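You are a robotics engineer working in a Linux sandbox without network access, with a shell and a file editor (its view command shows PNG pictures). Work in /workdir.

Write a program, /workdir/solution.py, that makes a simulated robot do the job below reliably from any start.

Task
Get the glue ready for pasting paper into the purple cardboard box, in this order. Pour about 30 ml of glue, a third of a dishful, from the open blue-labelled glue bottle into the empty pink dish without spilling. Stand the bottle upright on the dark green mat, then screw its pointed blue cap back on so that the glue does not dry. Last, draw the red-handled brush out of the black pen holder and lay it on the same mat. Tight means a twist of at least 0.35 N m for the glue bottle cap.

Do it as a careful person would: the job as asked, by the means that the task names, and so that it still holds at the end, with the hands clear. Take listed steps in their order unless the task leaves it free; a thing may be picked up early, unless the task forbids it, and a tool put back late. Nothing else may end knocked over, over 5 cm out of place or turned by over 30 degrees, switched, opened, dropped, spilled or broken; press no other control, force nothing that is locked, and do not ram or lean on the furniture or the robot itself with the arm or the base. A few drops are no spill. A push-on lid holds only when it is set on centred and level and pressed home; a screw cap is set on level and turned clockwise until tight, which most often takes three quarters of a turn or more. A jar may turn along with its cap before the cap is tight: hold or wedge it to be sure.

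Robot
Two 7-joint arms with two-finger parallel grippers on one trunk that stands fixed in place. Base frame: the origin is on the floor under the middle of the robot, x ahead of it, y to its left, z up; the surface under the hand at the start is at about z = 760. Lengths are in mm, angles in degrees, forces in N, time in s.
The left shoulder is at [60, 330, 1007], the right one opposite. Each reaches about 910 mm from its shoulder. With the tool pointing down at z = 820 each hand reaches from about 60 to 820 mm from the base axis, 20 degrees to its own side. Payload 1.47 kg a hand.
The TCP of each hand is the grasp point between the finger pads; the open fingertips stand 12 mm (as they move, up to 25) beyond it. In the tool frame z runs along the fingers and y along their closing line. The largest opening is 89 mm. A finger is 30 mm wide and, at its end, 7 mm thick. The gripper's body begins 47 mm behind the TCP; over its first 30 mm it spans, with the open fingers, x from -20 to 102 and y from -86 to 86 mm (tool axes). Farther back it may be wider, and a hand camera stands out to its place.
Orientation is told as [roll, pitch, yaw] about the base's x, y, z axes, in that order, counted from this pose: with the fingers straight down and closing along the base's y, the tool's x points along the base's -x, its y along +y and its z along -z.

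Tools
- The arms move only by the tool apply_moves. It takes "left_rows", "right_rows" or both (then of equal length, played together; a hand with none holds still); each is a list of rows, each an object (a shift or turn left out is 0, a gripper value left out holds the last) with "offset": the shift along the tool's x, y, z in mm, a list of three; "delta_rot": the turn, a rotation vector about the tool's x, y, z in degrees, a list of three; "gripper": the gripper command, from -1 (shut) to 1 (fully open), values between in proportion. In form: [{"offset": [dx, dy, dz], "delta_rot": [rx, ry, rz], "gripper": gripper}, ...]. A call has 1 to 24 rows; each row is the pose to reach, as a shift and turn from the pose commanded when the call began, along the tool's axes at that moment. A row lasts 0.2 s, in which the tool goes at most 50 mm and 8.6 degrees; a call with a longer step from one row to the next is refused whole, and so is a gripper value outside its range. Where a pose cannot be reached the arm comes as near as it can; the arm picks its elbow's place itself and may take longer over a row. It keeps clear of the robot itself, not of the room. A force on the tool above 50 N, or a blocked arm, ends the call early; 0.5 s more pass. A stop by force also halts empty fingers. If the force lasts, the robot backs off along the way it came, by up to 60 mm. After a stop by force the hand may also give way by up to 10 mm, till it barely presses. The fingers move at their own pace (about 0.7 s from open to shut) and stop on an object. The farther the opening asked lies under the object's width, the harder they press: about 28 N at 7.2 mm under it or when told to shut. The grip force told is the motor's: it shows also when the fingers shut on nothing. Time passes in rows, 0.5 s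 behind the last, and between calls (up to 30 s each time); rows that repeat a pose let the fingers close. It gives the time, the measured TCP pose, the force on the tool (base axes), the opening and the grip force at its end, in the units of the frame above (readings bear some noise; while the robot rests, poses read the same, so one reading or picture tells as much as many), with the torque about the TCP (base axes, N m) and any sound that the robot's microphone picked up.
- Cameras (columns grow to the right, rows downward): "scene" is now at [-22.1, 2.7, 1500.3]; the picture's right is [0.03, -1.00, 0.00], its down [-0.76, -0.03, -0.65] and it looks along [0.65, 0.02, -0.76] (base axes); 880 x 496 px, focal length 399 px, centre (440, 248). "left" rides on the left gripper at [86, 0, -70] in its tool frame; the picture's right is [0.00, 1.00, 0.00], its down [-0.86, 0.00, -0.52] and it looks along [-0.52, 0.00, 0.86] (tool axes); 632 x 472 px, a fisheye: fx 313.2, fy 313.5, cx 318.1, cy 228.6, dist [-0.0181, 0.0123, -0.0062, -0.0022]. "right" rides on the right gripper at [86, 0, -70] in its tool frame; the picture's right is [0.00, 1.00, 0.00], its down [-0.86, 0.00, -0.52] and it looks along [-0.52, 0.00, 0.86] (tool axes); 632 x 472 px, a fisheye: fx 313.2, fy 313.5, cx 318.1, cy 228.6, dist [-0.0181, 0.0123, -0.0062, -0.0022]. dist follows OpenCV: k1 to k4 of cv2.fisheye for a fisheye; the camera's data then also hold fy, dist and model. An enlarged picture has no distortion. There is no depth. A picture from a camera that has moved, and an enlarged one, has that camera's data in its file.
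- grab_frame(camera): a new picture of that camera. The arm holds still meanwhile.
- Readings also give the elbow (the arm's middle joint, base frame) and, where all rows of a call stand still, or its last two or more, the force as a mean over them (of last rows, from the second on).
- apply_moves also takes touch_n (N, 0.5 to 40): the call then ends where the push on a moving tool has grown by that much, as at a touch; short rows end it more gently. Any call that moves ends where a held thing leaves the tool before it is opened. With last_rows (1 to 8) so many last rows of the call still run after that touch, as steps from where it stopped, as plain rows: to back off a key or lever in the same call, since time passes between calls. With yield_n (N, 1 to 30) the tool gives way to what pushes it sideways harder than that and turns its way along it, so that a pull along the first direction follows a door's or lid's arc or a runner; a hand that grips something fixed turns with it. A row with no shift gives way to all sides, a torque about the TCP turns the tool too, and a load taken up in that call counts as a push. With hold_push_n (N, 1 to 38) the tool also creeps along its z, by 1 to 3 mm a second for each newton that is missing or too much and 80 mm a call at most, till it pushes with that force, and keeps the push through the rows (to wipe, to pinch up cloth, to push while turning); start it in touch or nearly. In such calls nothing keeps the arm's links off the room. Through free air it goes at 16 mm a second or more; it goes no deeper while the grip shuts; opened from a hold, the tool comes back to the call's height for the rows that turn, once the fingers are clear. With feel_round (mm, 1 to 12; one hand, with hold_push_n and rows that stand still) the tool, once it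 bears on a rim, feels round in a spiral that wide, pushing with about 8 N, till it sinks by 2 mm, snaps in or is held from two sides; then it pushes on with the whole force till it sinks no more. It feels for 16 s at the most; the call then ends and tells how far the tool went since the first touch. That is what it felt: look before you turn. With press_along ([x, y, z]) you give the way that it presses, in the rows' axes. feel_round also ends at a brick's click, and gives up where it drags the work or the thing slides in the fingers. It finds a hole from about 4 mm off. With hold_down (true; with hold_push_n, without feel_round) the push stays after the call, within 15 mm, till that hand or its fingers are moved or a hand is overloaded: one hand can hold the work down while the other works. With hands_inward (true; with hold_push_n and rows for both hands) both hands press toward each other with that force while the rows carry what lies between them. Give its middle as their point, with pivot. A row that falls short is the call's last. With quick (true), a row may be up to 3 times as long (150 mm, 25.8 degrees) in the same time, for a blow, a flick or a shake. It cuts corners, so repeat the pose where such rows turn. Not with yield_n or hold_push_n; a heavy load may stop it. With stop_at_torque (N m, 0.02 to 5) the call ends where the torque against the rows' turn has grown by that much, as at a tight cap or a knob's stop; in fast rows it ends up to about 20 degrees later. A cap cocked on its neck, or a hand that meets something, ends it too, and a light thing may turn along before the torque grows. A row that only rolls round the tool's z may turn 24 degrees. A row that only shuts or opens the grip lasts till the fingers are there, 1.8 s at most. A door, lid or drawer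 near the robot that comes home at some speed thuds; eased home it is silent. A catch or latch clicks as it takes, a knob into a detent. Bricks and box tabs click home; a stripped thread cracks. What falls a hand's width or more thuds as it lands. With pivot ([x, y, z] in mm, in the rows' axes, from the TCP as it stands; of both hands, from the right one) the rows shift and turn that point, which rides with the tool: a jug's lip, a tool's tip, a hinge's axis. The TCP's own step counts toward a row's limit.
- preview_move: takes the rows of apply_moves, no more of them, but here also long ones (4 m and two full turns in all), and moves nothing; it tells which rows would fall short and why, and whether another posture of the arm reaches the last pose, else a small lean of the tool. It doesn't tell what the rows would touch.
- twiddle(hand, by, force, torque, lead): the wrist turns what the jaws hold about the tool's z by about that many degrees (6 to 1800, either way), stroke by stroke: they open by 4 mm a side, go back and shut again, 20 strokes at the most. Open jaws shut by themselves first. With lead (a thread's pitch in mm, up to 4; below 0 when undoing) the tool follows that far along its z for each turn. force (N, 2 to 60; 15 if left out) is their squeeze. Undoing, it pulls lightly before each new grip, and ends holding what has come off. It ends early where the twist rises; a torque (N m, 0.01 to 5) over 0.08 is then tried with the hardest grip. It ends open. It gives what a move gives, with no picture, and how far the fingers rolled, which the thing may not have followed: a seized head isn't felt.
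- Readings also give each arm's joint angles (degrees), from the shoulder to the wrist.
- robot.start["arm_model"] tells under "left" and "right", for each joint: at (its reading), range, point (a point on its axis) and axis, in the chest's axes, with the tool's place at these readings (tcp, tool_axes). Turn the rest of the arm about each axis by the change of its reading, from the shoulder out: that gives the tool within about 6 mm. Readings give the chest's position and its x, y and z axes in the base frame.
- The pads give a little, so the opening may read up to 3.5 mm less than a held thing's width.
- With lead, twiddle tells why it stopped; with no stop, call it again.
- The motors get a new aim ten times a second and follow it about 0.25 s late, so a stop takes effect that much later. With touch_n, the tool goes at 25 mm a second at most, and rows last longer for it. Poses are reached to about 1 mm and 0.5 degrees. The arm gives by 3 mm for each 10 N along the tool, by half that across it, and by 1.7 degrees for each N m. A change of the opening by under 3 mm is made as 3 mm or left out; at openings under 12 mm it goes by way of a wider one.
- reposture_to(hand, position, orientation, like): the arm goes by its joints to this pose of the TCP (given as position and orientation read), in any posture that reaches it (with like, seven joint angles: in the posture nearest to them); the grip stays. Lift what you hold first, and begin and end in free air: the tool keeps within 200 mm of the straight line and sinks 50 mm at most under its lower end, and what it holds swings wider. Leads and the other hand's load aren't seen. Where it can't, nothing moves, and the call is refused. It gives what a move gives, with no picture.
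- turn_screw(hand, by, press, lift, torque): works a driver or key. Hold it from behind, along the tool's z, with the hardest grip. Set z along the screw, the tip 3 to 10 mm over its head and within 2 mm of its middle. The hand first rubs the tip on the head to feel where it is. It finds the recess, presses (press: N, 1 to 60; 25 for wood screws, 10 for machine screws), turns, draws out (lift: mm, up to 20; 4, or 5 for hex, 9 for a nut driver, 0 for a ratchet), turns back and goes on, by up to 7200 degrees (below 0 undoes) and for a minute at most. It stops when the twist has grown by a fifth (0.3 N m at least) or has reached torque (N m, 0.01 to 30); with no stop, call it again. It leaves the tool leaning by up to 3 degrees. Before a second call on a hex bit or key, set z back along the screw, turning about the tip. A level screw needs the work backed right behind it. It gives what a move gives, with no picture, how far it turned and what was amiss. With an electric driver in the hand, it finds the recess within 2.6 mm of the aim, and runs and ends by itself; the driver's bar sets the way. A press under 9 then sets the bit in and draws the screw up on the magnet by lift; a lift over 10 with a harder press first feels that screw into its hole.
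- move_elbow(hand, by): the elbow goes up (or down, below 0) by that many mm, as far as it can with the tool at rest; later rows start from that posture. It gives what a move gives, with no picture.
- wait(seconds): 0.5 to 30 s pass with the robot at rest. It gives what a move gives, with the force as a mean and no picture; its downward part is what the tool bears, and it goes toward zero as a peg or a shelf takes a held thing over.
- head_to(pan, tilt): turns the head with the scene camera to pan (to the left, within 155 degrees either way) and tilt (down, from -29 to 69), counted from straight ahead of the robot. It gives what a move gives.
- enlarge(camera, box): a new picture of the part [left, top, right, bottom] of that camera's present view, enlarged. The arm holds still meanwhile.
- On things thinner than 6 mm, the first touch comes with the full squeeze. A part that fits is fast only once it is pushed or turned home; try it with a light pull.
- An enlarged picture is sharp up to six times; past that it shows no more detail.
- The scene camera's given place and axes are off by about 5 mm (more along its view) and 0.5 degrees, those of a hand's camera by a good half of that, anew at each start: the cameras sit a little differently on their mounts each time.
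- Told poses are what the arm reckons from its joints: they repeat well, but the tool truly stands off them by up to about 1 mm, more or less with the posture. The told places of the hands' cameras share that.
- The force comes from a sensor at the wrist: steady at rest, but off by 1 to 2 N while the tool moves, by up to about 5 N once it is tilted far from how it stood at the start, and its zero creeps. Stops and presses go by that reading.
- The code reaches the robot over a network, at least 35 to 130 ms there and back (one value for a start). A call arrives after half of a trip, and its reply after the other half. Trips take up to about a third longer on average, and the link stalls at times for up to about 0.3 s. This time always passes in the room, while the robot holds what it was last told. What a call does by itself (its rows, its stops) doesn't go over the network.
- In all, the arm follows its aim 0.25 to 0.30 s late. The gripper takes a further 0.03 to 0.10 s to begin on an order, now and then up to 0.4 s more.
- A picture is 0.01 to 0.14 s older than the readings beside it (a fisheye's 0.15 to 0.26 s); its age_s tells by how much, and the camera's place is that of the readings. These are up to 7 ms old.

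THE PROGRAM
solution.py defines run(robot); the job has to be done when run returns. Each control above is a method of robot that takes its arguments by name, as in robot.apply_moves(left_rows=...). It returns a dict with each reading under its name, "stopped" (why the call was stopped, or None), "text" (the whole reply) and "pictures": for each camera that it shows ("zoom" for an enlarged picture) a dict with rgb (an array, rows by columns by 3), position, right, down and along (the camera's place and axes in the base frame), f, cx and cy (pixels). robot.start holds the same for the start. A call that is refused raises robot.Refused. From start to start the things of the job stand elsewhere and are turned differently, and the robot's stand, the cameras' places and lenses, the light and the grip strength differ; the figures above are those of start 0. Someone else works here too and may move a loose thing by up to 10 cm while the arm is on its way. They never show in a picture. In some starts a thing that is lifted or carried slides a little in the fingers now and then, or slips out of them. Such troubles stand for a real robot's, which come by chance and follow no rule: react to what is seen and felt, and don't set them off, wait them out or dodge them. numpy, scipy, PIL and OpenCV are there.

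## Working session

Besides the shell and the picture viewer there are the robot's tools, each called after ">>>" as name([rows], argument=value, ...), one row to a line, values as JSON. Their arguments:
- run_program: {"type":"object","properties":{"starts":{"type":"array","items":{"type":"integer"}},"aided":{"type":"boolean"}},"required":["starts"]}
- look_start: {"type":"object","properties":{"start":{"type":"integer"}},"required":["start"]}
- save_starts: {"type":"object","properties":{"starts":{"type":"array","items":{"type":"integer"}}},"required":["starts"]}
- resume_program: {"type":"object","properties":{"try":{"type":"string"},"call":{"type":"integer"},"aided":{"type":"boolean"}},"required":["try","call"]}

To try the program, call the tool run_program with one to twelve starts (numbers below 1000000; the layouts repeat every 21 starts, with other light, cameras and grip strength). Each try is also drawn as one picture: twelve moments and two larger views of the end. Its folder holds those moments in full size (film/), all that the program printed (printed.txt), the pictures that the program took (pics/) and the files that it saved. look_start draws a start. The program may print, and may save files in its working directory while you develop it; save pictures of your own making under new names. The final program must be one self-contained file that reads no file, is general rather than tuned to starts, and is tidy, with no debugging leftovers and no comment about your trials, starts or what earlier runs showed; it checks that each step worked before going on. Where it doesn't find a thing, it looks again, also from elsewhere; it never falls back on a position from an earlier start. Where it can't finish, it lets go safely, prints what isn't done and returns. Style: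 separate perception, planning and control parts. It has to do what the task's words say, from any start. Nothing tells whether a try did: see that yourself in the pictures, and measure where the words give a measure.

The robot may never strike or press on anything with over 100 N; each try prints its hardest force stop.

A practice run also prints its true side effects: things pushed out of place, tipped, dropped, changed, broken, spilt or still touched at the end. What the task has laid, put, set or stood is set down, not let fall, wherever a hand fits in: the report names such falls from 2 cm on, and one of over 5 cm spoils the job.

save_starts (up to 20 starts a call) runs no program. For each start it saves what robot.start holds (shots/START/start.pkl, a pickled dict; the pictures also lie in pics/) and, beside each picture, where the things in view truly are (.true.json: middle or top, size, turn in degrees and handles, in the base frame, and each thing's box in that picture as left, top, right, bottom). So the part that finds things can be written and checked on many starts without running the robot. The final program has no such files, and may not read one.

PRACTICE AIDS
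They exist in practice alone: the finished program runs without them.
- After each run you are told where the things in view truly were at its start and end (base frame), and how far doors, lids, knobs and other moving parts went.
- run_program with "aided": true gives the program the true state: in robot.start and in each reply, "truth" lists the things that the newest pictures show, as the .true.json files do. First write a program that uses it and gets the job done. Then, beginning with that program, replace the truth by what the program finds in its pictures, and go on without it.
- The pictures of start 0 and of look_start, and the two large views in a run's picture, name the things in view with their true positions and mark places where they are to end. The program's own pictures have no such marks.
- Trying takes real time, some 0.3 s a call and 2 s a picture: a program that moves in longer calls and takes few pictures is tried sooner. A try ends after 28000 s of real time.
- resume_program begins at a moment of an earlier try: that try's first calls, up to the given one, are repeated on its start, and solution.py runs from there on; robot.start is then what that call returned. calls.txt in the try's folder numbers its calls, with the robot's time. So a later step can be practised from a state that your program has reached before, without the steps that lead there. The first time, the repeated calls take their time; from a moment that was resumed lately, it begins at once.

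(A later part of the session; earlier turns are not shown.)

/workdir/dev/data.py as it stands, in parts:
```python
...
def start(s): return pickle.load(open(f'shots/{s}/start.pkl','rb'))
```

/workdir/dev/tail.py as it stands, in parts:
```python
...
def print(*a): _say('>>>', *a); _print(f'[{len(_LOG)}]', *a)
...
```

```bash
cd /workdir; cmp solution.py sol_v6.py && echo same; python3 dev/verify.py 031 && cp view/a.png view/end031.png; ls runs | tail -12
```

```text
same
236 pool z [16.4, 16.5, 16.4] -> 33 ml
237 pool z [16.0, 16.1, 16.0] -> 32 ml
238 pool z [15.9, 16.1, 16.1] -> 32 ml
239 pool z [14.4, 14.3, 14.6] -> 27 ml
240 pool z [15.7, 15.7, 15.6] -> 31 ml
241 pool z [16.5, 16.6, 16.6] -> 33 ml
242 pool z [16.6, 16.8, 16.7] -> 34 ml
243 pool z [16.3, 16.4, 16.3] -> 32 ml
244 pool z [15.4, 15.3, 15.3] -> 30 ml
030_start233
030_start234
030_start235
031_start236
031_start237
031_start238
031_start239
031_start240
031_start241
031_start242
031_start243
031_start244
```

```bash
cd /workdir; cat runs/031_start244/printed.txt; tail -n 70 runs/031_start244/calls.txt | cut -c1-220
```

```text
Trouble: the right hand fell short of its goal
All steps are done.
206 329.0 s grab_frame
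207 329.2 s enlarge
208 333.3 s apply_moves
209 336.0 s reposture_to
210 337.0 s apply_moves
211 338.1 s wait
212 338.2 s grab_frame
213 340.1 s apply_moves
214 341.2 s wait
215 341.3 s grab_frame
216 343.2 s apply_moves
217 344.3 s wait
218 344.4 s grab_frame
219 345.5 s apply_moves
220 346.6 s wait
221 346.8 s grab_frame
222 349.0 s apply_moves
223 350.3 s apply_moves
224 352.6 s apply_moves
225 353.6 s apply_moves
226 358.3 s apply_moves
227 363.2 s apply_moves
228 367.8 s apply_moves
229 369.3 s apply_moves
230 370.5 s apply_moves
231 372.8 s apply_moves
232 376.9 s reposture_to
233 378.1 s head_to
234 379.2 s wait
235 379.3 s grab_frame
236 380.5 s enlarge
237 381.2 s enlarge
238 381.4 s enlarge
239 382.7 s head_to
240 383.8 s wait
241 383.9 s grab_frame
242 384.1 s enlarge
243 388.1 s apply_moves
244 390.7 s reposture_to
245 392.3 s apply_moves
246 393.4 s wait
247 393.5 s grab_frame
248 395.4 s apply_moves
249 396.5 s wait
250 396.6 s grab_frame
251 398.1 s apply_moves
252 399.2 s wait
253 399.3 s grab_frame
254 400.6 s apply_moves
255 401.7 s wait
256 401.8 s grab_frame
257 403.9 s apply_moves
258 405.1 s apply_moves
259 408.4 s apply_moves
260 413.0 s apply_moves
261 416.6 s apply_moves
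262 420.2 s apply_moves
263 421.2 s apply_moves
264 424.1 s apply_moves
265 427.8 s reposture_to
266 428.9 s head_to
267 430.0 s wait
268 430.1 s grab_frame
269 431.5 s enlarge
270 432.1 s enlarge
271 432.3 s enlarge
272 433.6 s head_to
273 434.7 s wait
274 434.9 s grab_frame
275 435.0 s enlarge
```

View /workdir/view/end031.png

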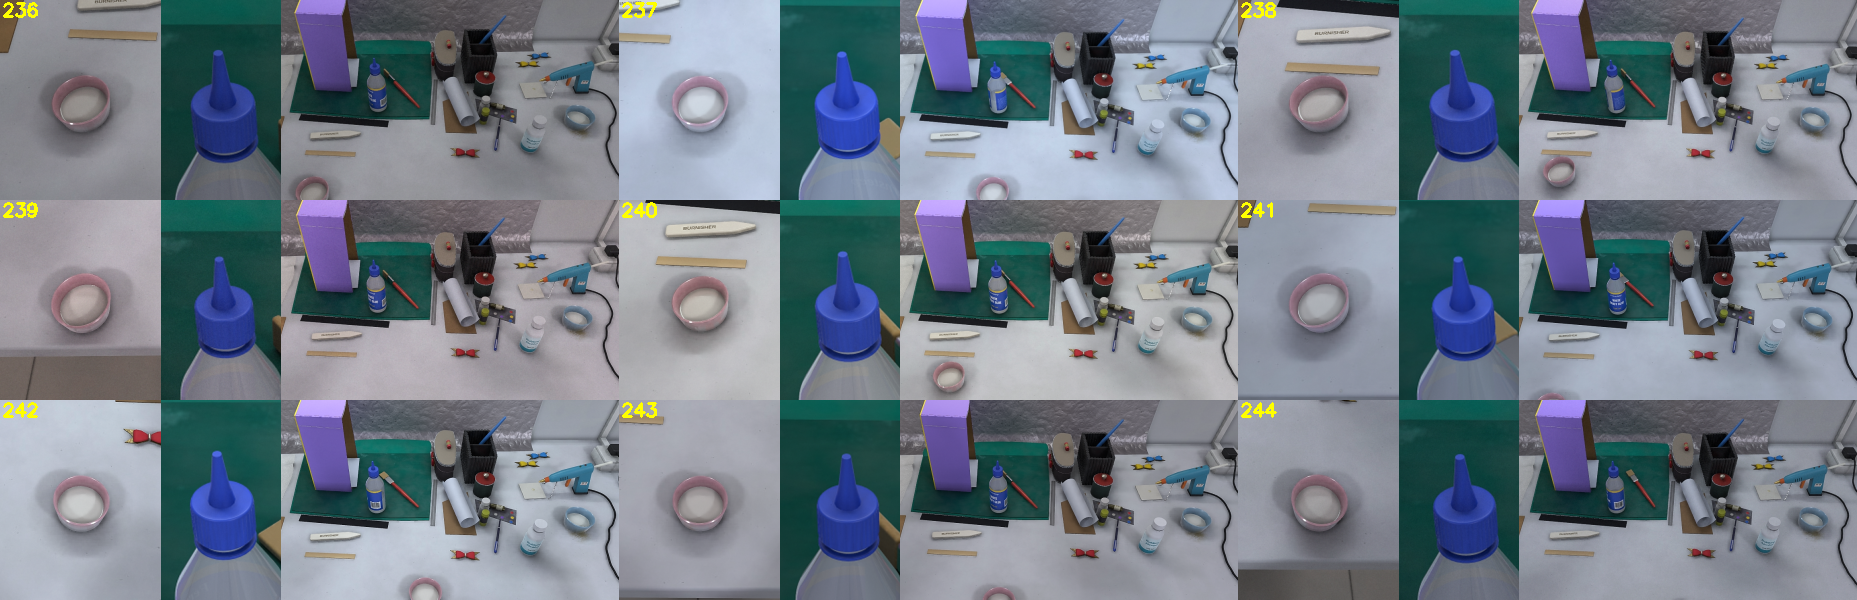

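View /workdir/runs/031_start244/film.png

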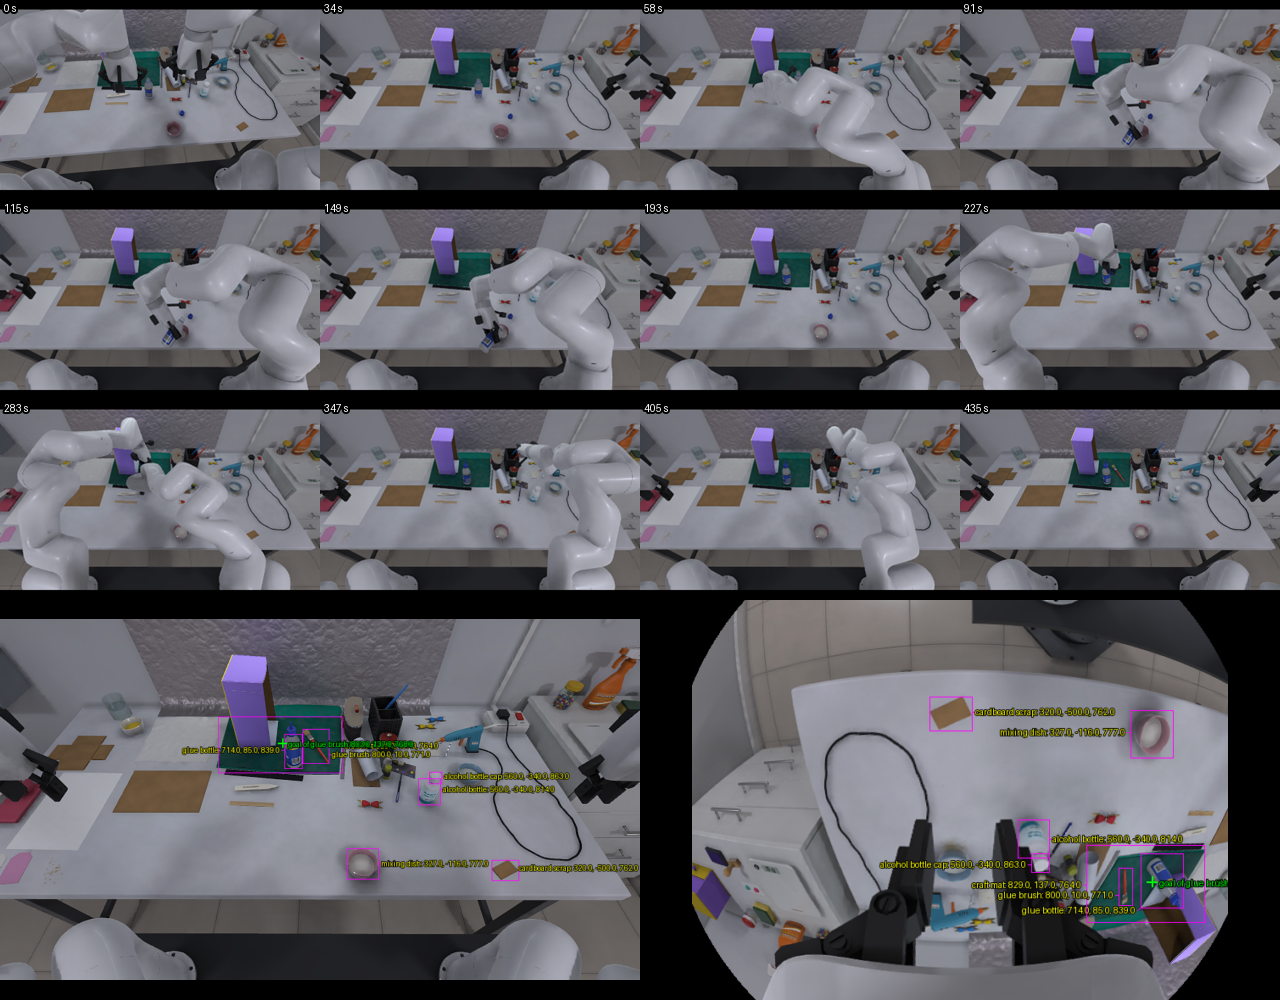

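```bash
cd /workdir; ls runs/031_start244 runs/031_start244/pics | tail -60; grep -n "fell short" solution.py; grep -n "def .*brush" solution.py
```

```text
181_left.json
181_left.png
182_zoom.json
182_zoom.png
184_left.json
184_left.png
185_zoom.json
185_zoom.png
232_scene.json
232_scene.png
233_zoom.json
233_zoom.png
234_zoom.json
234_zoom.png
235_zoom.json
235_zoom.png
238_scene.json
238_scene.png
239_zoom.json
239_zoom.png
244_right.json
244_right.png
247_right.json
247_right.png
250_right.json
250_right.png
254_right.json
254_right.png
269_scene.json
269_scene.png
270_zoom.json
270_zoom.png
271_zoom.json
271_zoom.png
272_zoom.json
272_zoom.png
275_scene.json
275_scene.png
276_zoom.json
276_zoom.png
281_right.json
281_right.png
284_right.json
284_right.png
287_right.json
287_right.png
290_right.json
290_right.png
304_scene.json
304_scene.png
305_zoom.json
305_zoom.png
306_zoom.json
306_zoom.png
307_zoom.json
307_zoom.png
310_scene.json
310_scene.png
311_zoom.json
311_zoom.png
1246:                raise Trouble(f'the {self.name} hand fell short of its goal')
483:def find_brush(view, mat):
586:    def brush_in_place(self):
1055:def brush_pose(rod):
1060:def brush_grip(rod, style):
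1068:def brush_styles(rod, roll):
1074:def brush_approach(rod, style):
1089:def brush_landing(spot, heading, hold):
1108:def plan_brush(arm, posture, scene, roll, others):
1461:    def spot_brush(self):
1717:    def lay_brush(self):
1741:    def measure_brush(self, hand, rod, pose):
```

```bash
cd /workdir; sed -n 1175,1345p solution.py
```

```text
        for foot in [foot for foot in feet if near is None or apart(foot, near) < 150][:3]:
            close = self.closer(view, foot + shape.middle * Z, 1.8 * shape.size)
            best = likeliest([best, fit_resting(close, shape, scene.grounded(foot))])
            if best.score > shape.least_score + 0.17:
                break
        return best.pose

    def find_top(self, view, shape, foot, span):
        """The bottle's foot as told from the shape on its top in the present view, or None."""
        close = self.closer(view, foot + shape.middle * Z, 45)
        pose, score = fit_standing(close, shape, foot, 3, span)
        return pose[:3, 3] if score > shape.least_score else None


class Hand:
    """One arm with its gripper and its camera."""

    def __init__(self, rig, name):
        self.rig, self.name = rig, name
        self.side = 1 if name == 'left' else -1
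        chest = shift(rig.readings['chest position'])
        chest[:3, :3] = np.array(rig.readings['chest axes']).T
        self.arm = Arm(rig.readings['arm_model'][name], chest)
        self.camera = Camera(rig, name)
        self.calibrated = False

    def reading(self, name):
        return np.array(self.rig.readings[f'{self.name}_{name}'], float)

    @property
    def pose(self):
        return pose_from_reading(self.reading('position'), self.reading('orientation'))

    @property
    def posture(self):
        return self.reading('joint angles')

    @property
    def opening(self):
        return float(self.reading('opening'))

    def body(self):
        return self.arm.body(self.posture, self.opening)

    def ways(self):
        return Ways(self.arm, [self.posture], [self.pose])

    def rest(self, seconds):
        self.rig.call('wait', seconds=seconds)

    def twist(self):
        """The torque on the resting hand about the upright."""
        self.rest(0.5)
        return self.reading('wrist_torque')[2]

    def play(self, rows, **options):
        return self.rig.call('apply_moves', **{f'{self.name}_rows': rows}, **options)['stopped']

    def move(self, corners, pace=BRISK, **stop):
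        """Go through the poses; true if the touch or twist named in stop ended the move."""
        poses = subdivide(self.pose, corners, *pace)
        for first in range(0, len(poses), ROWS_PER_CALL):
            part = poses[first:first + ROWS_PER_CALL]
            steps = np.linalg.inv(self.pose) @ part
            stopped = self.play([{'offset': step[:3, 3].tolist(), 'delta_rot': turn_between(np.eye(4), step).tolist()}
                                 for step in steps], **stop)
            if stopped and stop and 'asked' in stopped:
                return True
            if stopped:
                raise Trouble(stopped)
            if np.linalg.norm((self.pose - part[-1])[:3, 3]) > 10:
                raise Trouble(f'the {self.name} hand fell short of its goal')
        return False

    def settle(self, pose):
        """Go to a pose, and make up for what a long move leaves over."""
        self.move([pose], CAREFUL)
        if np.linalg.norm((self.pose - pose)[:3, 3]) > 0.5:
            self.move([pose], CAREFUL)

    def feel_down(self, depth, force=3):
        """Sink until something is touched; false if nothing was within the depth."""
        return self.move([raised(self.pose, -depth)], FEELING, touch_n=force)

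    def leap(self, pose, posture):
        reply = self.rig.call('reposture_to', hand=self.name, position=pose[:3, 3].tolist(),
                              orientation=orientation_reading(pose), like=[float(angle) for angle in posture])
        if reply['stopped']:
            raise Trouble(reply['stopped'])

    def open_to(self, opening):
        self.play([{'gripper': min(1.0, opening / 44.4 - 1)}])

    def shut_on(self, name, width):
        self.play([{'gripper': -1.0}])
        if abs(self.opening - width) > 4:
            raise Trouble(f'the fingers missed the {name}')

    def park(self):
        parking = aim((300, 480 * self.side, 1120), 0, 0)
        if apart(self.pose[:3, 3], parking[:3, 3]) > 20:
            self.leap(parking, PARKING_POSTURE)

    def calibrate(self):
        """Learn where the camera truly sits, from the clearer of two looks at the open fingers."""
        self.open_to(89)
        fits = [mount_offset(self.camera.view(), self.pose)]
        self.park()
        fits.append(mount_offset(self.camera.view(), self.pose))
        self.camera.offset, _ = max(fits, key=lambda fit: fit[1])
        self.calibrated = True

    def let_go(self):
        """Set down whatever is still between the pads, and draw the hand back."""
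        if self.reading('finger_force') > 5 and self.opening > 2:
            self.feel_down(self.pose[2, 3] - TABLE)
        self.open_to(self.opening + 25)
        if self.pose[2, 3] < TABLE + 300:
            back = self.pose @ shift(-80 * Z)
            self.move([back, shift([-40, 0, max(0, TABLE + 270 - back[2, 3])]) @ back], CAREFUL)


class Load:
    """A thing between a hand's pads; a marker on it tells the hand's camera how far it slides."""

    def __init__(self, hand, name, marker, hold):
        self.hand, self.name, self.marker, self.hold = hand, name, marker, hold
        self.width = hand.opening
        self.seen = self._see(hold, 0)
        if self.seen is None:
            raise Trouble(f'the {name} is not between the fingers as planned')

    def in_hand(self):
        return abs(self.hand.opening - self.width) < 3

    def _see(self, expected, doubt):
        """The marker's pose in the tool's frame, or None; expected holds unless another fits better by doubt."""
        camera, tool = self.hand.camera, self.hand.pose
        view = camera.closer(camera.view(), place(tool @ expected, self.marker.middle * Z), 1.4 * self.marker.size)
        seen, score = fit_held(view, self.marker, tool, expected)
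        if score < self.marker.least_score:
            return None
        return seen if score > likeness(view, self.marker, tool @ expected) + doubt else expected

    def follow(self):
        """Bring the hold up to date; false if the marker does not show."""
        seen = self._see(self.seen, 0.18)
        if seen is not None:
            self.hold, self.seen = seen @ np.linalg.inv(self.seen) @ self.hold, seen
        return seen is not None

    def check(self):
        """The thing's present pose in the tool's frame."""
        if not (self.follow() and self.in_hand()):
            raise Trouble(f'the {self.name} has slipped')
        return self.hold


class Memory:
    """Close looks at things, each of which overrules the look from afar for as long as that shows no change."""

    def __init__(self):
        self.afar, self.close = {}, {}

    def weigh(self, name, point, sighting):
        """What to go by, now that a sighting from afar has put a thing at a point."""
        if name not in self.afar or apart(self.afar[name], point) > 5:
            self.afar[name], self.close[name] = point, sighting
        return self.close[name]
```

```bash
cd /workdir; sed -n 1045,1150p solution.py; sed -n 1455,1480p solution.py; sed -n 1710,1757p solution.py
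```

```text
def plan_steadying(arm, posture, scene, others, others_later):
    """A plan to hold the bottle, clear of the other arm as it waits and as it later turns the cap."""
    foot, blocks = scene.feet[BOTTLE.name], scene.blocks([CAP.name, BOTTLE.name])
    ways = Ways.leaping(arm, posture, range(-70, 71, 10), lambda heading: steadying(foot, heading)[0],
                        gripper_balls(89), Obstacles(scene.blocks([CAP.name]), others))
    ways.go(lambda heading: steadying(foot, heading)[1:], gripper_balls(76), Obstacles(blocks, others))
    ways.go(lambda heading: steadying(foot, heading)[2:], gripper_balls(52), Obstacles(blocks, others_later))
    return ways.best()


def brush_pose(rod):
    """A pose at the end of the brush's handle, with z toward the bristles."""
    return frame_along(rod.end, rod.direction)


def brush_grip(rod, style):
    """The pose that takes the handle; style is the side from which it comes and the tool's roll."""
    side, roll = style
    grip = (brush_pose(rod) @ shift(BRUSH_GRIP * Z) @ turn(Z, side) @ turn(Y, BRUSH_SLANT) @ turn(Z, roll)
            @ shift(-11 * Z))
    return on_fingertips(grip, MAT_TOP + 10) if lies_flat(rod) else grip


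def brush_styles(rod, roll):
    """The grips that come from above: for a lying brush, only the one with its pads upright."""
    styles = sorted(((side, roll) for side in range(0, 360, 10)), key=lambda style: brush_grip(rod, style)[2, 2])
    return styles[:1] if lies_flat(rod) else [style for style in styles if brush_grip(rod, style)[2, 2] < -0.2]


def brush_approach(rod, style):
    grip = brush_grip(rod, style)
    return [raised(grip @ shift(-120 * Z), 60), grip @ shift(-70 * Z), grip]


def drawing_out(rod, grip):
    """Poses that ease the brush off the holder's rim and draw it out, or lift it where it lies."""
    if lies_flat(rod):
        return [raised(grip, 10), raised(grip, 150)]
    foot = rod.end + BRUSH_LENGTH * rod.direction
    easing = turn_about(foot, np.cross(Z, rod.direction) + 1e-6 * X, angle_between(-rod.direction, Z) / 3)
    out = -easing[:3, :3] @ rod.direction
    return [shift(length * out) @ easing @ grip for length in (12, 155)]


def brush_landing(spot, heading, hold):
    """Poses that bring the brush down with its end on the spot, its bristles a little lower."""
    along = hold[:3, 2]
    across = unit(np.cross(along, Z))
    level = np.eye(4)
    level[:3, :3] = along, across, np.cross(along, across)
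    down = turn(Z, heading) @ turn(Y, 4) @ level
    down = on_fingertips(shift(spot - place(down, hold[:3, 3])) @ down, spot[2])
    return [shift([-50, -40, 190]) @ down, raised(down, 70), raised(down, 18), down]


def add_laying(ways, scene, hold, others):
    """Extend ways that hold the brush by bringing it down to the mat."""
    spot, around = place(scene.mat, BRUSH_SPOT), Obstacles(scene.blocks(), others)
    held = np.vstack([gripper_balls(28), load_balls(hold, np.linspace(80, BRUSH_LENGTH - 8, 6), [10] * 6)])
    ways.branch(range(5, 36, 10)).go(lambda *choices: brush_landing(spot, choices[-1], hold)[:2], held, around)
    return ways.go(lambda *choices: brush_landing(spot, choices[-1], hold)[2:3], gripper_balls(28), around)


def plan_brush(arm, posture, scene, roll, others):
    """A plan to take the brush by its handle, draw it out and lay it down."""
    rod, around, balls = scene.brush, Obstacles(scene.blocks(), others), gripper_balls(40)
    styles = brush_styles(rod, roll)
    ways = Ways.leaping(arm, posture, styles, lambda style: brush_approach(rod, style)[0], balls, around)
    ways.go(lambda style: brush_approach(rod, style)[1:] + drawing_out(rod, brush_grip(rod, style)), balls, around)
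    return add_laying(ways, scene, np.linalg.inv(brush_grip(rod, styles[0])) @ brush_pose(rod), others).best()


# ========================================================================= control

Pace = namedtuple('Pace', 'step angle')    # of one row
BRISK, CAREFUL, FEELING = Pace(40, 8), Pace(22, 5), Pace(1.5, 1)
ROWS_PER_CALL = 20
ROUNDS = 14
PARKING_POSTURE = (52, -63, -38, 120, -36, 113, -163)
LOOKOUT_POSTURE = (62, -27, -24, 120, -11, 85, -138)
TIGHT = 0.35    # N m
STEPS = ('pour the glue', 'stand the bottle on the mat', 'screw the cap on', 'lay the brush on the mat')


class Rig:
    """The robot and its latest readings."""

    def __init__(self, robot):
        self.robot = robot
        self.readings = dict(robot.start)

    def call(self, control, **arguments):
        try:
            reply = getattr(self.robot, control)(**arguments)
        except self.robot.Refused as refusal:
            raise Trouble(f'{control} was refused: {refusal}') from None
        self.readings.update(reply)
        return reply


class Camera:
    def __init__(self, rig, name):
        self.rig, self.name = rig, name
        self.gains = colour_gains(rig.robot.start['pictures'][name])
        self.offset = np.zeros(3)
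        self.latest = None
                return True
        pose = camera.find(view, shape, scene)
        if pose is not None:
            scene.note(shape, self.memory.weigh(shape.name, pose[:3, 3], pose))
        return pose is not None

    def spot_brush(self):
        with closing(self.lookouts()) as cameras:
            for camera in cameras:
                view = camera.closer(camera.view(), place(self.scene.mat, (80, -60, 0)), 320)
                rod = find_brush(view, self.scene.mat)
                if rod is not None:
                    self.scene.brush = self.memory.weigh('brush', rod.end, rod)
                    return
        raise Trouble('cannot find the brush')

    def confirm(self, hand, shape, leeway=35):
        """Find a thing with the hand's camera; it must be about as it was last seen."""
        scene, view = self.scene, hand.camera.view()
        expected, fallen = scene.feet[shape.name], scene.cap_is_fallen()
        pose = hand.camera.find(view, shape, scene, expected)
        if pose is not None:
            self.memory.close[shape.name] = pose
            scene.note(shape, pose)
        if pose is None or apart(pose[:3, 3], expected) > leeway or scene.cap_is_fallen() != fallen:
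            raise Trouble(f'the {shape.name} is no longer as it was seen')
            self.tight = twist > TIGHT + 0.06
            if self.tight:
                return
        raise Trouble('the cap does not get tight')

    # -------------------------------------------------------------------- the brush

    def lay_brush(self):
        hand, plan = required(self.choose(plan_brush, (0,), (180,)), 'handle the brush')
        style, heading = plan.choices
        rod = self.scene.brush
        hand.open_to(40)
        hand.leap(brush_approach(rod, style)[0], plan.first)
        for nearness in (0, 1):
            rod = self.measure_brush(hand, rod, brush_approach(rod, style)[nearness])
        hand.move(brush_approach(rod, style)[1:], CAREFUL)
        if lies_flat(rod):
            hand.feel_down(25)
            hand.move([raised(hand.pose, 1.5)])
        hand.shut_on('brush', 9)
        way = brush_landing(place(self.scene.mat, BRUSH_SPOT), heading, np.linalg.inv(hand.pose) @ brush_pose(rod))
        for corners in (drawing_out(rod, hand.pose), way[:3]):
            hand.move(corners, CAREFUL)
            if hand.opening < 4:
                raise Trouble('the brush has slipped')
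        if not hand.feel_down(30):
            raise Trouble('the brush did not meet the mat')
        self.brush_laid = hand.opening > 4
        hand.open_to(28)
        hand.move([raised(hand.pose, 70), way[0]], CAREFUL)

    def measure_brush(self, hand, rod, pose):
        """The brush's handle as seen from both sides of a pose."""
        strokes = []
        for side in (-28, 28):
            hand.move([pose @ shift(side * Y)])
            strokes.append(stroke_near(hand.camera.view(), rod))
        if None not in strokes:
            seen = rod_from_strokes(strokes, rod)
            if np.linalg.norm(seen.end - rod.end) < 60 and angle_between(seen.direction, rod.direction) < 30:
                self.memory.close['brush'] = seen
                return seen
        raise Trouble('the brush is no longer where it was seen')


def run(robot):
    left = Job(robot).work()
    print('Not done: ' + '; '.join(left) if left else 'All steps are done.')
```

```bash
cd /workdir; python3 - <<'E'
import cv2, numpy as np
d='runs/031_start244/pics/'
a=[cv2.imread(d+n) for n in ['235_zoom.png','239_zoom.png','272_zoom.png','276_zoom.png','307_zoom.png','311_zoom.png']]
a=[cv2.resize(x,(620,int(620*x.shape[0]/x.shape[1]))) for x in a]
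h=max(x.shape[0] for x in a)
a=[np.pad(x,((0,h-x.shape[0]),(0,0),(0,0))) for x in a]
b=[cv2.resize(cv2.imread(d+n),(465,347)) for n in ['244_right.png','254_right.png','281_right.png','290_right.png']]
cv2.imwrite('view/b244.png',np.vstack([np.hstack([a[0],a[2],a[4]]),np.hstack([a[1],a[3],a[5]]),np.hstack(b)]))
E
```

```text
(no output)
```

View /workdir/view/b244.png

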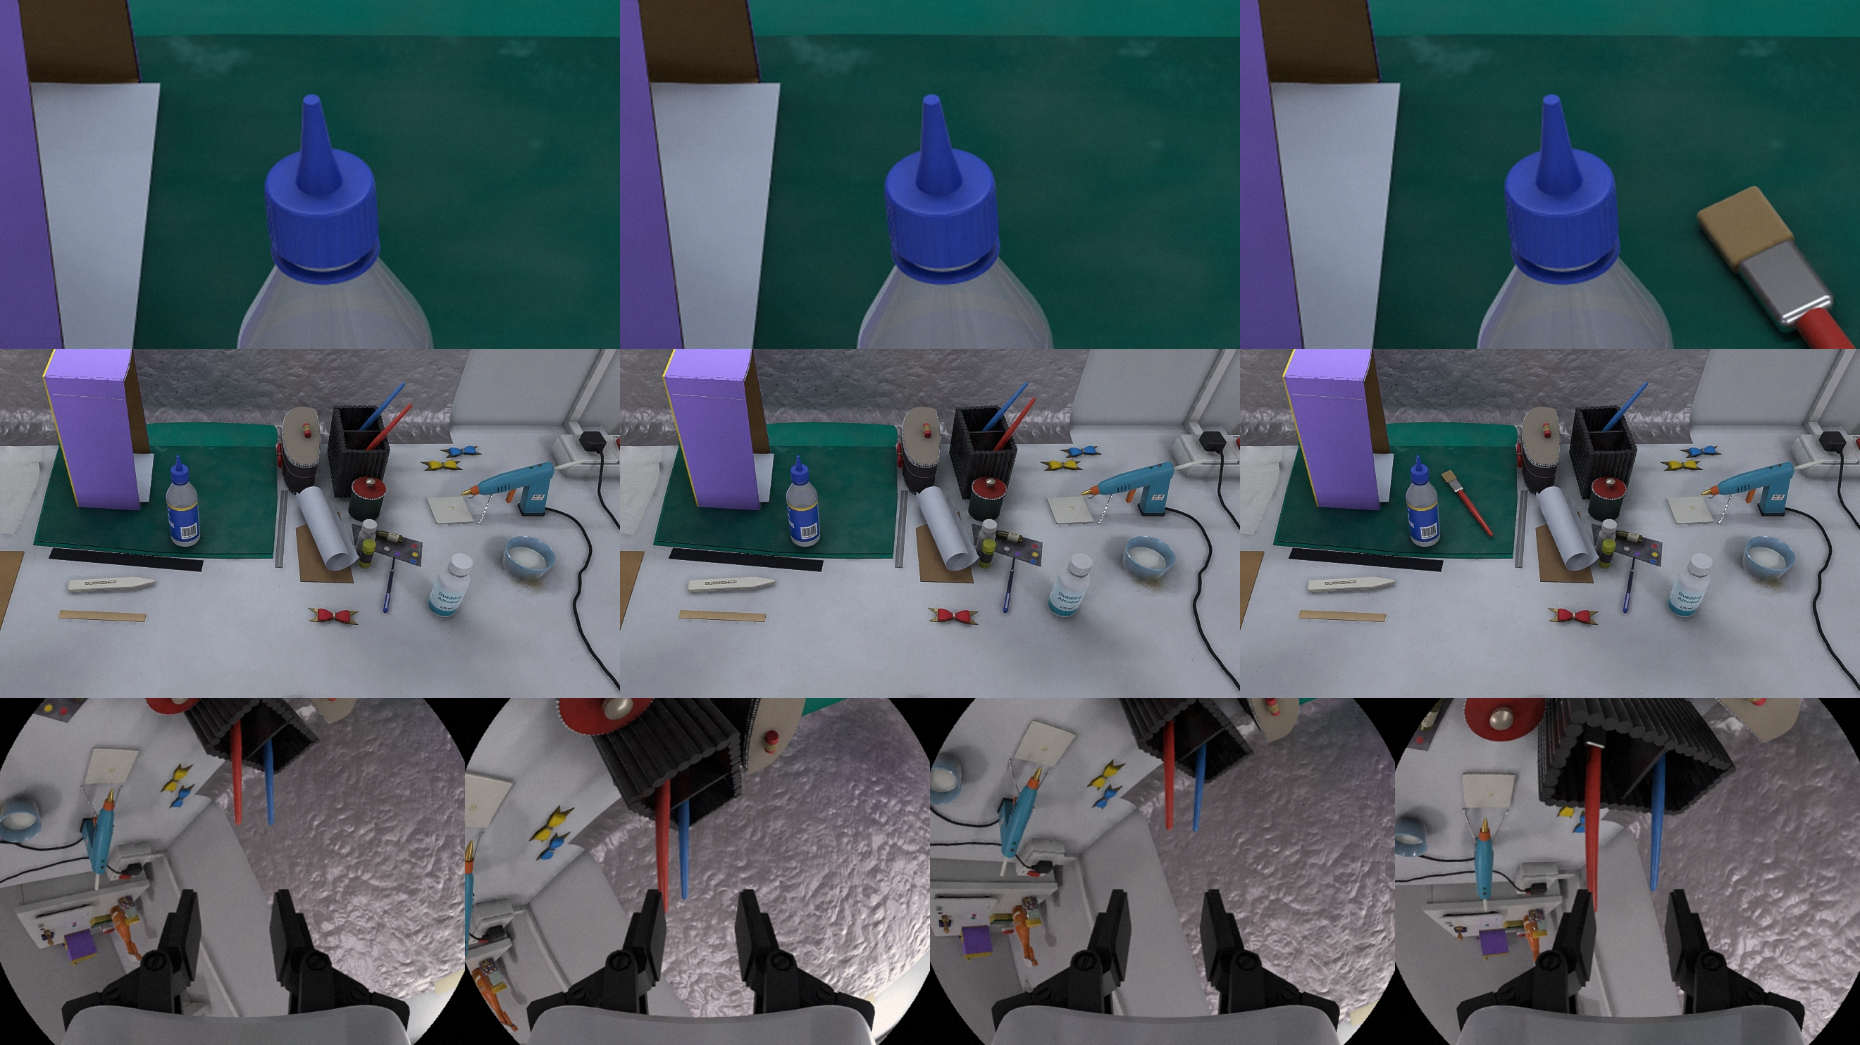

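```bash
cd /workdir; cat > solution.py <<'E'
import numpy as np


def run(robot):
    print(robot.start['text'])
    for key in robot.start:
        if key.startswith('right') or key == 'stopped':
            print(key, robot.start[key])
E
sed -n 770,905p sol_v6.py
```

```text
            if not self.choices:
                break
            goals = np.array([known[choice][leg] for choice in self.choices])
            count = steps_between(self.poses, goals, 70, 20)
            for i in range(1, count + 1):
                postures, miss, nimble = self.arm.solve(self.postures, blend(self.poses, goals, i / count), 3)
                self.travel += np.abs(postures - self.postures).sum(1)
                self.room = np.minimum(self.room, np.where(miss < 3, (nimble - 0.08) / 0.2, -1))
                self._check(postures, tool_balls, obstacles)
                self.postures = postures
            self.poses = goals
            self._take(np.flatnonzero(self.room > 0))
        return self

    def best(self):
        if not self.choices:
            return None
        i = int(np.argmax(self.merits()))
        return Plan(self.merits()[i], self.first[i], self.postures[i], self.choices[i])


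def aim(point, heading, lean, roll=0.0):
    """The tool at a point, leaning from straight down toward a heading; roll 180 puts the camera on top."""
    return shift(point) @ turn(Z, heading) @ turn(Y, -lean) @ TOOL_DOWN @ turn(Z, roll)


def raised(pose, height):
    return shift(height * Z) @ pose


def drawn_back(pose, distance):
    """The pose moved level, against the way that the fingers point."""
    return shift(-distance * unit(pose[:3, 2] * [1, 1, 0])) @ pose


def on_fingertips(pose, height):
    """The pose raised or lowered until the lower corner of its fingertips is at a height."""
    return raised(pose, height - place(pose, [(-15, 0, 25), (15, 0, 25)])[:, 2].min())


def gripped(tool, pose):
    """The pose in the tool's frame of a thing that the pads have pushed to their middle."""
    hold = np.linalg.inv(tool) @ pose
    return shift(-hold[1, 3] * Y) @ hold


def bottle_grip(foot, heading):
    return aim(foot + GRIP_HEIGHT * Z, heading, 65, 180) @ shift(-3 * Z)


def bottle_approach(foot, heading):
    """Poses from which to look at the bottle, far and near, and the pose that takes it."""
    grip = bottle_grip(foot, heading)
    return [raised(drawn_back(grip, 120), 170), drawn_back(grip, 95), grip]


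NOMINAL_HOLD = np.linalg.inv(bottle_grip(np.zeros(3), 0))


def pouring(dish, style, tilt, hold, lip_height=None):
    """The tool's pose with the bottle's lip over the dish; style is the pour's heading and side."""
    heading, side = style
    if lip_height is None:
        drop = BOTTLE_HEIGHT * np.cos(np.radians(tilt)) + 15 * np.sin(np.radians(tilt))
        lip_height = max(DISH_HEIGHT + 37, drop + 42)
    bottle = (shift(dish + lip_height * Z) @ turn(Z, heading) @ shift(-3 * X) @ turn(Y, tilt)
              @ shift([-NECK_RADIUS, 0, -BOTTLE_HEIGHT]) @ turn(Z, side * POUR_ROLL))
    return bottle @ np.linalg.inv(hold)


def upright_over(dish, style, hold):
    return pouring(dish, style, 0, hold, BOTTLE_HEIGHT + CARRY_HEIGHT)


def looking_over(dish, style, hold):
    return pouring(dish, style, LOOK_TILT, hold, 165)


def tipping(dish, style, tilt, hold):
    """The way from the look at the dish to a tilt."""
    return [pouring(dish, style, between, hold) for between in np.linspace(LOOK_TILT + 5, tilt, 5)]


def bottle_landing(spot, heading, hold):
    """Poses that bring the bottle before the spot, over it and onto it."""
    down = shift(spot) @ turn(Z, heading) @ np.linalg.inv(hold)
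    over = raised(down, CARRY_HEIGHT - 5)
    return [drawn_back(over, 70), over, down]


def backing_off(grip):
    return [drawn_back(grip, 90), raised(drawn_back(grip, 120), 170)]


POUR_STYLES = list(itertools.product(range(-180, 180, 20), (1, -1)))
LANDING_HEADINGS = range(-60, 61, 15)


def add_pour(ways, scene, hold, others):
    """Extend ways that hold the bottle by pouring into the dish and coming upright again."""
    dish, held = scene.feet[DISH.name], np.vstack([gripper_balls(52), bottle_balls(hold)])

    def corners(*choices):
        style = choices[-1]
        ends = [upright_over(dish, style, hold), looking_over(dish, style, hold)]
        return ends + [pouring(dish, style, tilt, hold) for tilt in (65, 83, MOST_TILT)] + ends[::-1]

    return ways.branch(POUR_STYLES).go(corners, held, Obstacles(scene.blocks([BOTTLE.name]), others))


def add_landing(ways, scene, hold, others):
    """Extend ways that hold the bottle by standing it on the mat and backing off."""
    spot, blocks = place(scene.mat, BOTTLE_SPOT), scene.blocks([BOTTLE.name])
    ways.branch(LANDING_HEADINGS).go(lambda *choices: bottle_landing(spot, choices[-1], hold)[:2],
                                     np.vstack([gripper_balls(52), bottle_balls(hold)]), Obstacles(blocks, others))
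    return ways.go(lambda *choices: [down := bottle_landing(spot, choices[-1], hold)[2], *backing_off(down)],
                   gripper_balls(89), Obstacles(blocks, others))


def ways_to_bottle(arm, posture, scene, others):
    """Ways to look at the bottle, take it from the side and lift it."""
    foot, empty = scene.feet[BOTTLE.name], gripper_balls(89)
    around, without = Obstacles(scene.blocks(), others), Obstacles(scene.blocks([BOTTLE.name]), others)
    ways = Ways.leaping(arm, posture, range(-180, 180, 15), lambda heading: bottle_approach(foot, heading)[0],
                        empty, around)
    ways.go(lambda heading: bottle_approach(foot, heading)[1:], empty, without)
    return ways.go(lambda heading: [raised(bottle_grip(foot, heading), CARRY_HEIGHT)], gripper_balls(52), without)


def plan_bottle(arm, posture, scene, to_pour, others):
    """A plan to take the bottle, pour from it if that is still to do, and stand it on the mat."""
    ways = ways_to_bottle(arm, posture, scene, others)
    if to_pour:
        add_pour(ways, scene, NOMINAL_HOLD, others)
    return add_landing(ways, scene, NOMINAL_HOLD, others).best()
```

>>> resume_program(try="031_start244", call=224, aided=true)

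```text
start 244: the program ran to its end; ended at 353 s after 0 calls; force stops 0; side effects: glue brush is still touched; picture: runs/032_start244/film.png
truly, at the start (base frame, mm): glue bottle middle [587.0, 4.0, 834.0], turned 155.0 degrees; mixing dish middle [327.0, -116.0, 777.0], turned -169.0 degrees; craft mat middle [829.0, 137.0, 764.0], turned -90.0 degrees; glue brush middle [866.0, -256.0, 851.0], turned 0.0 degrees; glue bottle cap middle [430.0, -180.0, 781.0], turned -90.0 degrees; stirring stick middle [540.0, 210.0, 761.0], turned -93.0 degrees; alcohol bottle cap middle [560.0, -340.0, 863.0], turned -100.0 degrees; burnisher middle [605.0, 203.0, 764.0], turned -86.0 degrees; bow middle [539.0, -162.0, 765.0], turned -95.0 degrees; alcohol bottle middle [560.0, -340.0, 814.0], turned -100.0 degrees; foam strip middle [664.0, 187.0, 761.0], turned 84.0 degrees; lime paint cap middle [654.0, -227.0, 806.0], turned 140.0 degrees
truly, at the end (base frame, mm): glue bottle middle [714.0, 85.0, 839.0], turned -176.0 degrees; mixing dish middle [327.0, -116.0, 777.0], turned -169.0 degrees; craft mat middle [829.0, 137.0, 764.0], turned -90.0 degrees; glue brush middle [866.0, -273.0, 947.0], turned 0.0 degrees; paint brush middle [933.0, -256.0, 851.0], turned 0.0 degrees; red lid middle [787.0, -244.0, 826.0], turned -90.0 degrees; pen holder middle [900.0, -236.0, 812.0], turned -90.0 degrees; bead tin middle [787.0, -244.0, 788.0], turned -90.0 degrees; glitter lid middle [921.0, -130.0, 829.0], turned -90.0 degrees; white paint cap middle [682.0, -229.0, 824.0], turned 130.0 degrees; drip tile middle [790.0, -405.0, 762.0], turned -86.0 degrees; glitter glue tube middle [719.0, -266.0, 768.0], turned 71.0 degrees; bow middle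 [921.0, -420.0, 765.0], turned -88.0 degrees; trinket box middle [921.0, -124.0, 797.0], turned -90.0 degrees; paint bottle middle [682.0, -229.0, 793.0], turned 130.0 degrees; plastic palette middle [702.0, -277.0, 761.0], turned -90.0 degrees
truly, parts that move: glue gun trigger turns from 0 (shut) to 24 (open) degrees: -0 at the start, -0 to -0 on the way, -0 at the end
clock: 352.6
left_position: [300.1, 479.9, 1120.0]
left_orientation: [0.1, 0.1, -0.1]
left_ft_force: [-0.1, -0.1, -0.2]
left_wrist_torque: [0.0, -0.02, -0.01]
left_opening: 37.6
left_finger_force: 0.0
left_joint angles: [51.7, -63.1, -37.7, 119.8, -36.3, 112.8, -163.6]
left_elbow: [-64.9, 539.9, 1177.1]
right_position: [856.2, -295.7, 1005.2]
right_orientation: [37.0, -52.2, -31.0]
right_ft_force: [-0.5, 0.4, -0.4]
right_wrist_torque: [-0.03, -0.08, -0.06]
right_opening: 10.1
right_finger_force: 27.6
right_joint angles: [6.0, 66.4, -52.9, 30.1, -93.8, -44.2, -21.1]
right_elbow: [343.9, -341.9, 1095.1]
right hand out of reach, approached as far as the arm can: row 8 (row 8: the arm is stretched; short by 21.0 mm and 0.0 degrees)
right joints allow a turn about the tool's z of: [200.0, -160.0]
chest position: [0.0, -0.0, 1007.1]
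chest axes: [[1.0, 0.0, 0.0], [0.0, 1.0, 0.0], [0.0, 0.0, 1.0]]
head pan, tilt: [-0.1, 52.1]
stopped None
right_position [856.2, -295.7, 1005.2]
right_orientation [37.0, -52.2, -31.0]
right_ft_force [-0.5, 0.4, -0.4]
right_wrist_torque [-0.03, -0.08, -0.06]
right_opening 10.1
right_finger_force 27.6
right_joint angles [6.0, 66.4, -52.9, 30.1, -93.8, -44.2, -21.1]
right_elbow [343.9, -341.9, 1095.1]
right hand out of reach, approached as far as the arm can row 8 (row 8: the arm is stretched; short by 21.0 mm and 0.0 degrees)
right joints allow a turn about the tool's z of [200.0, -160.0]
```

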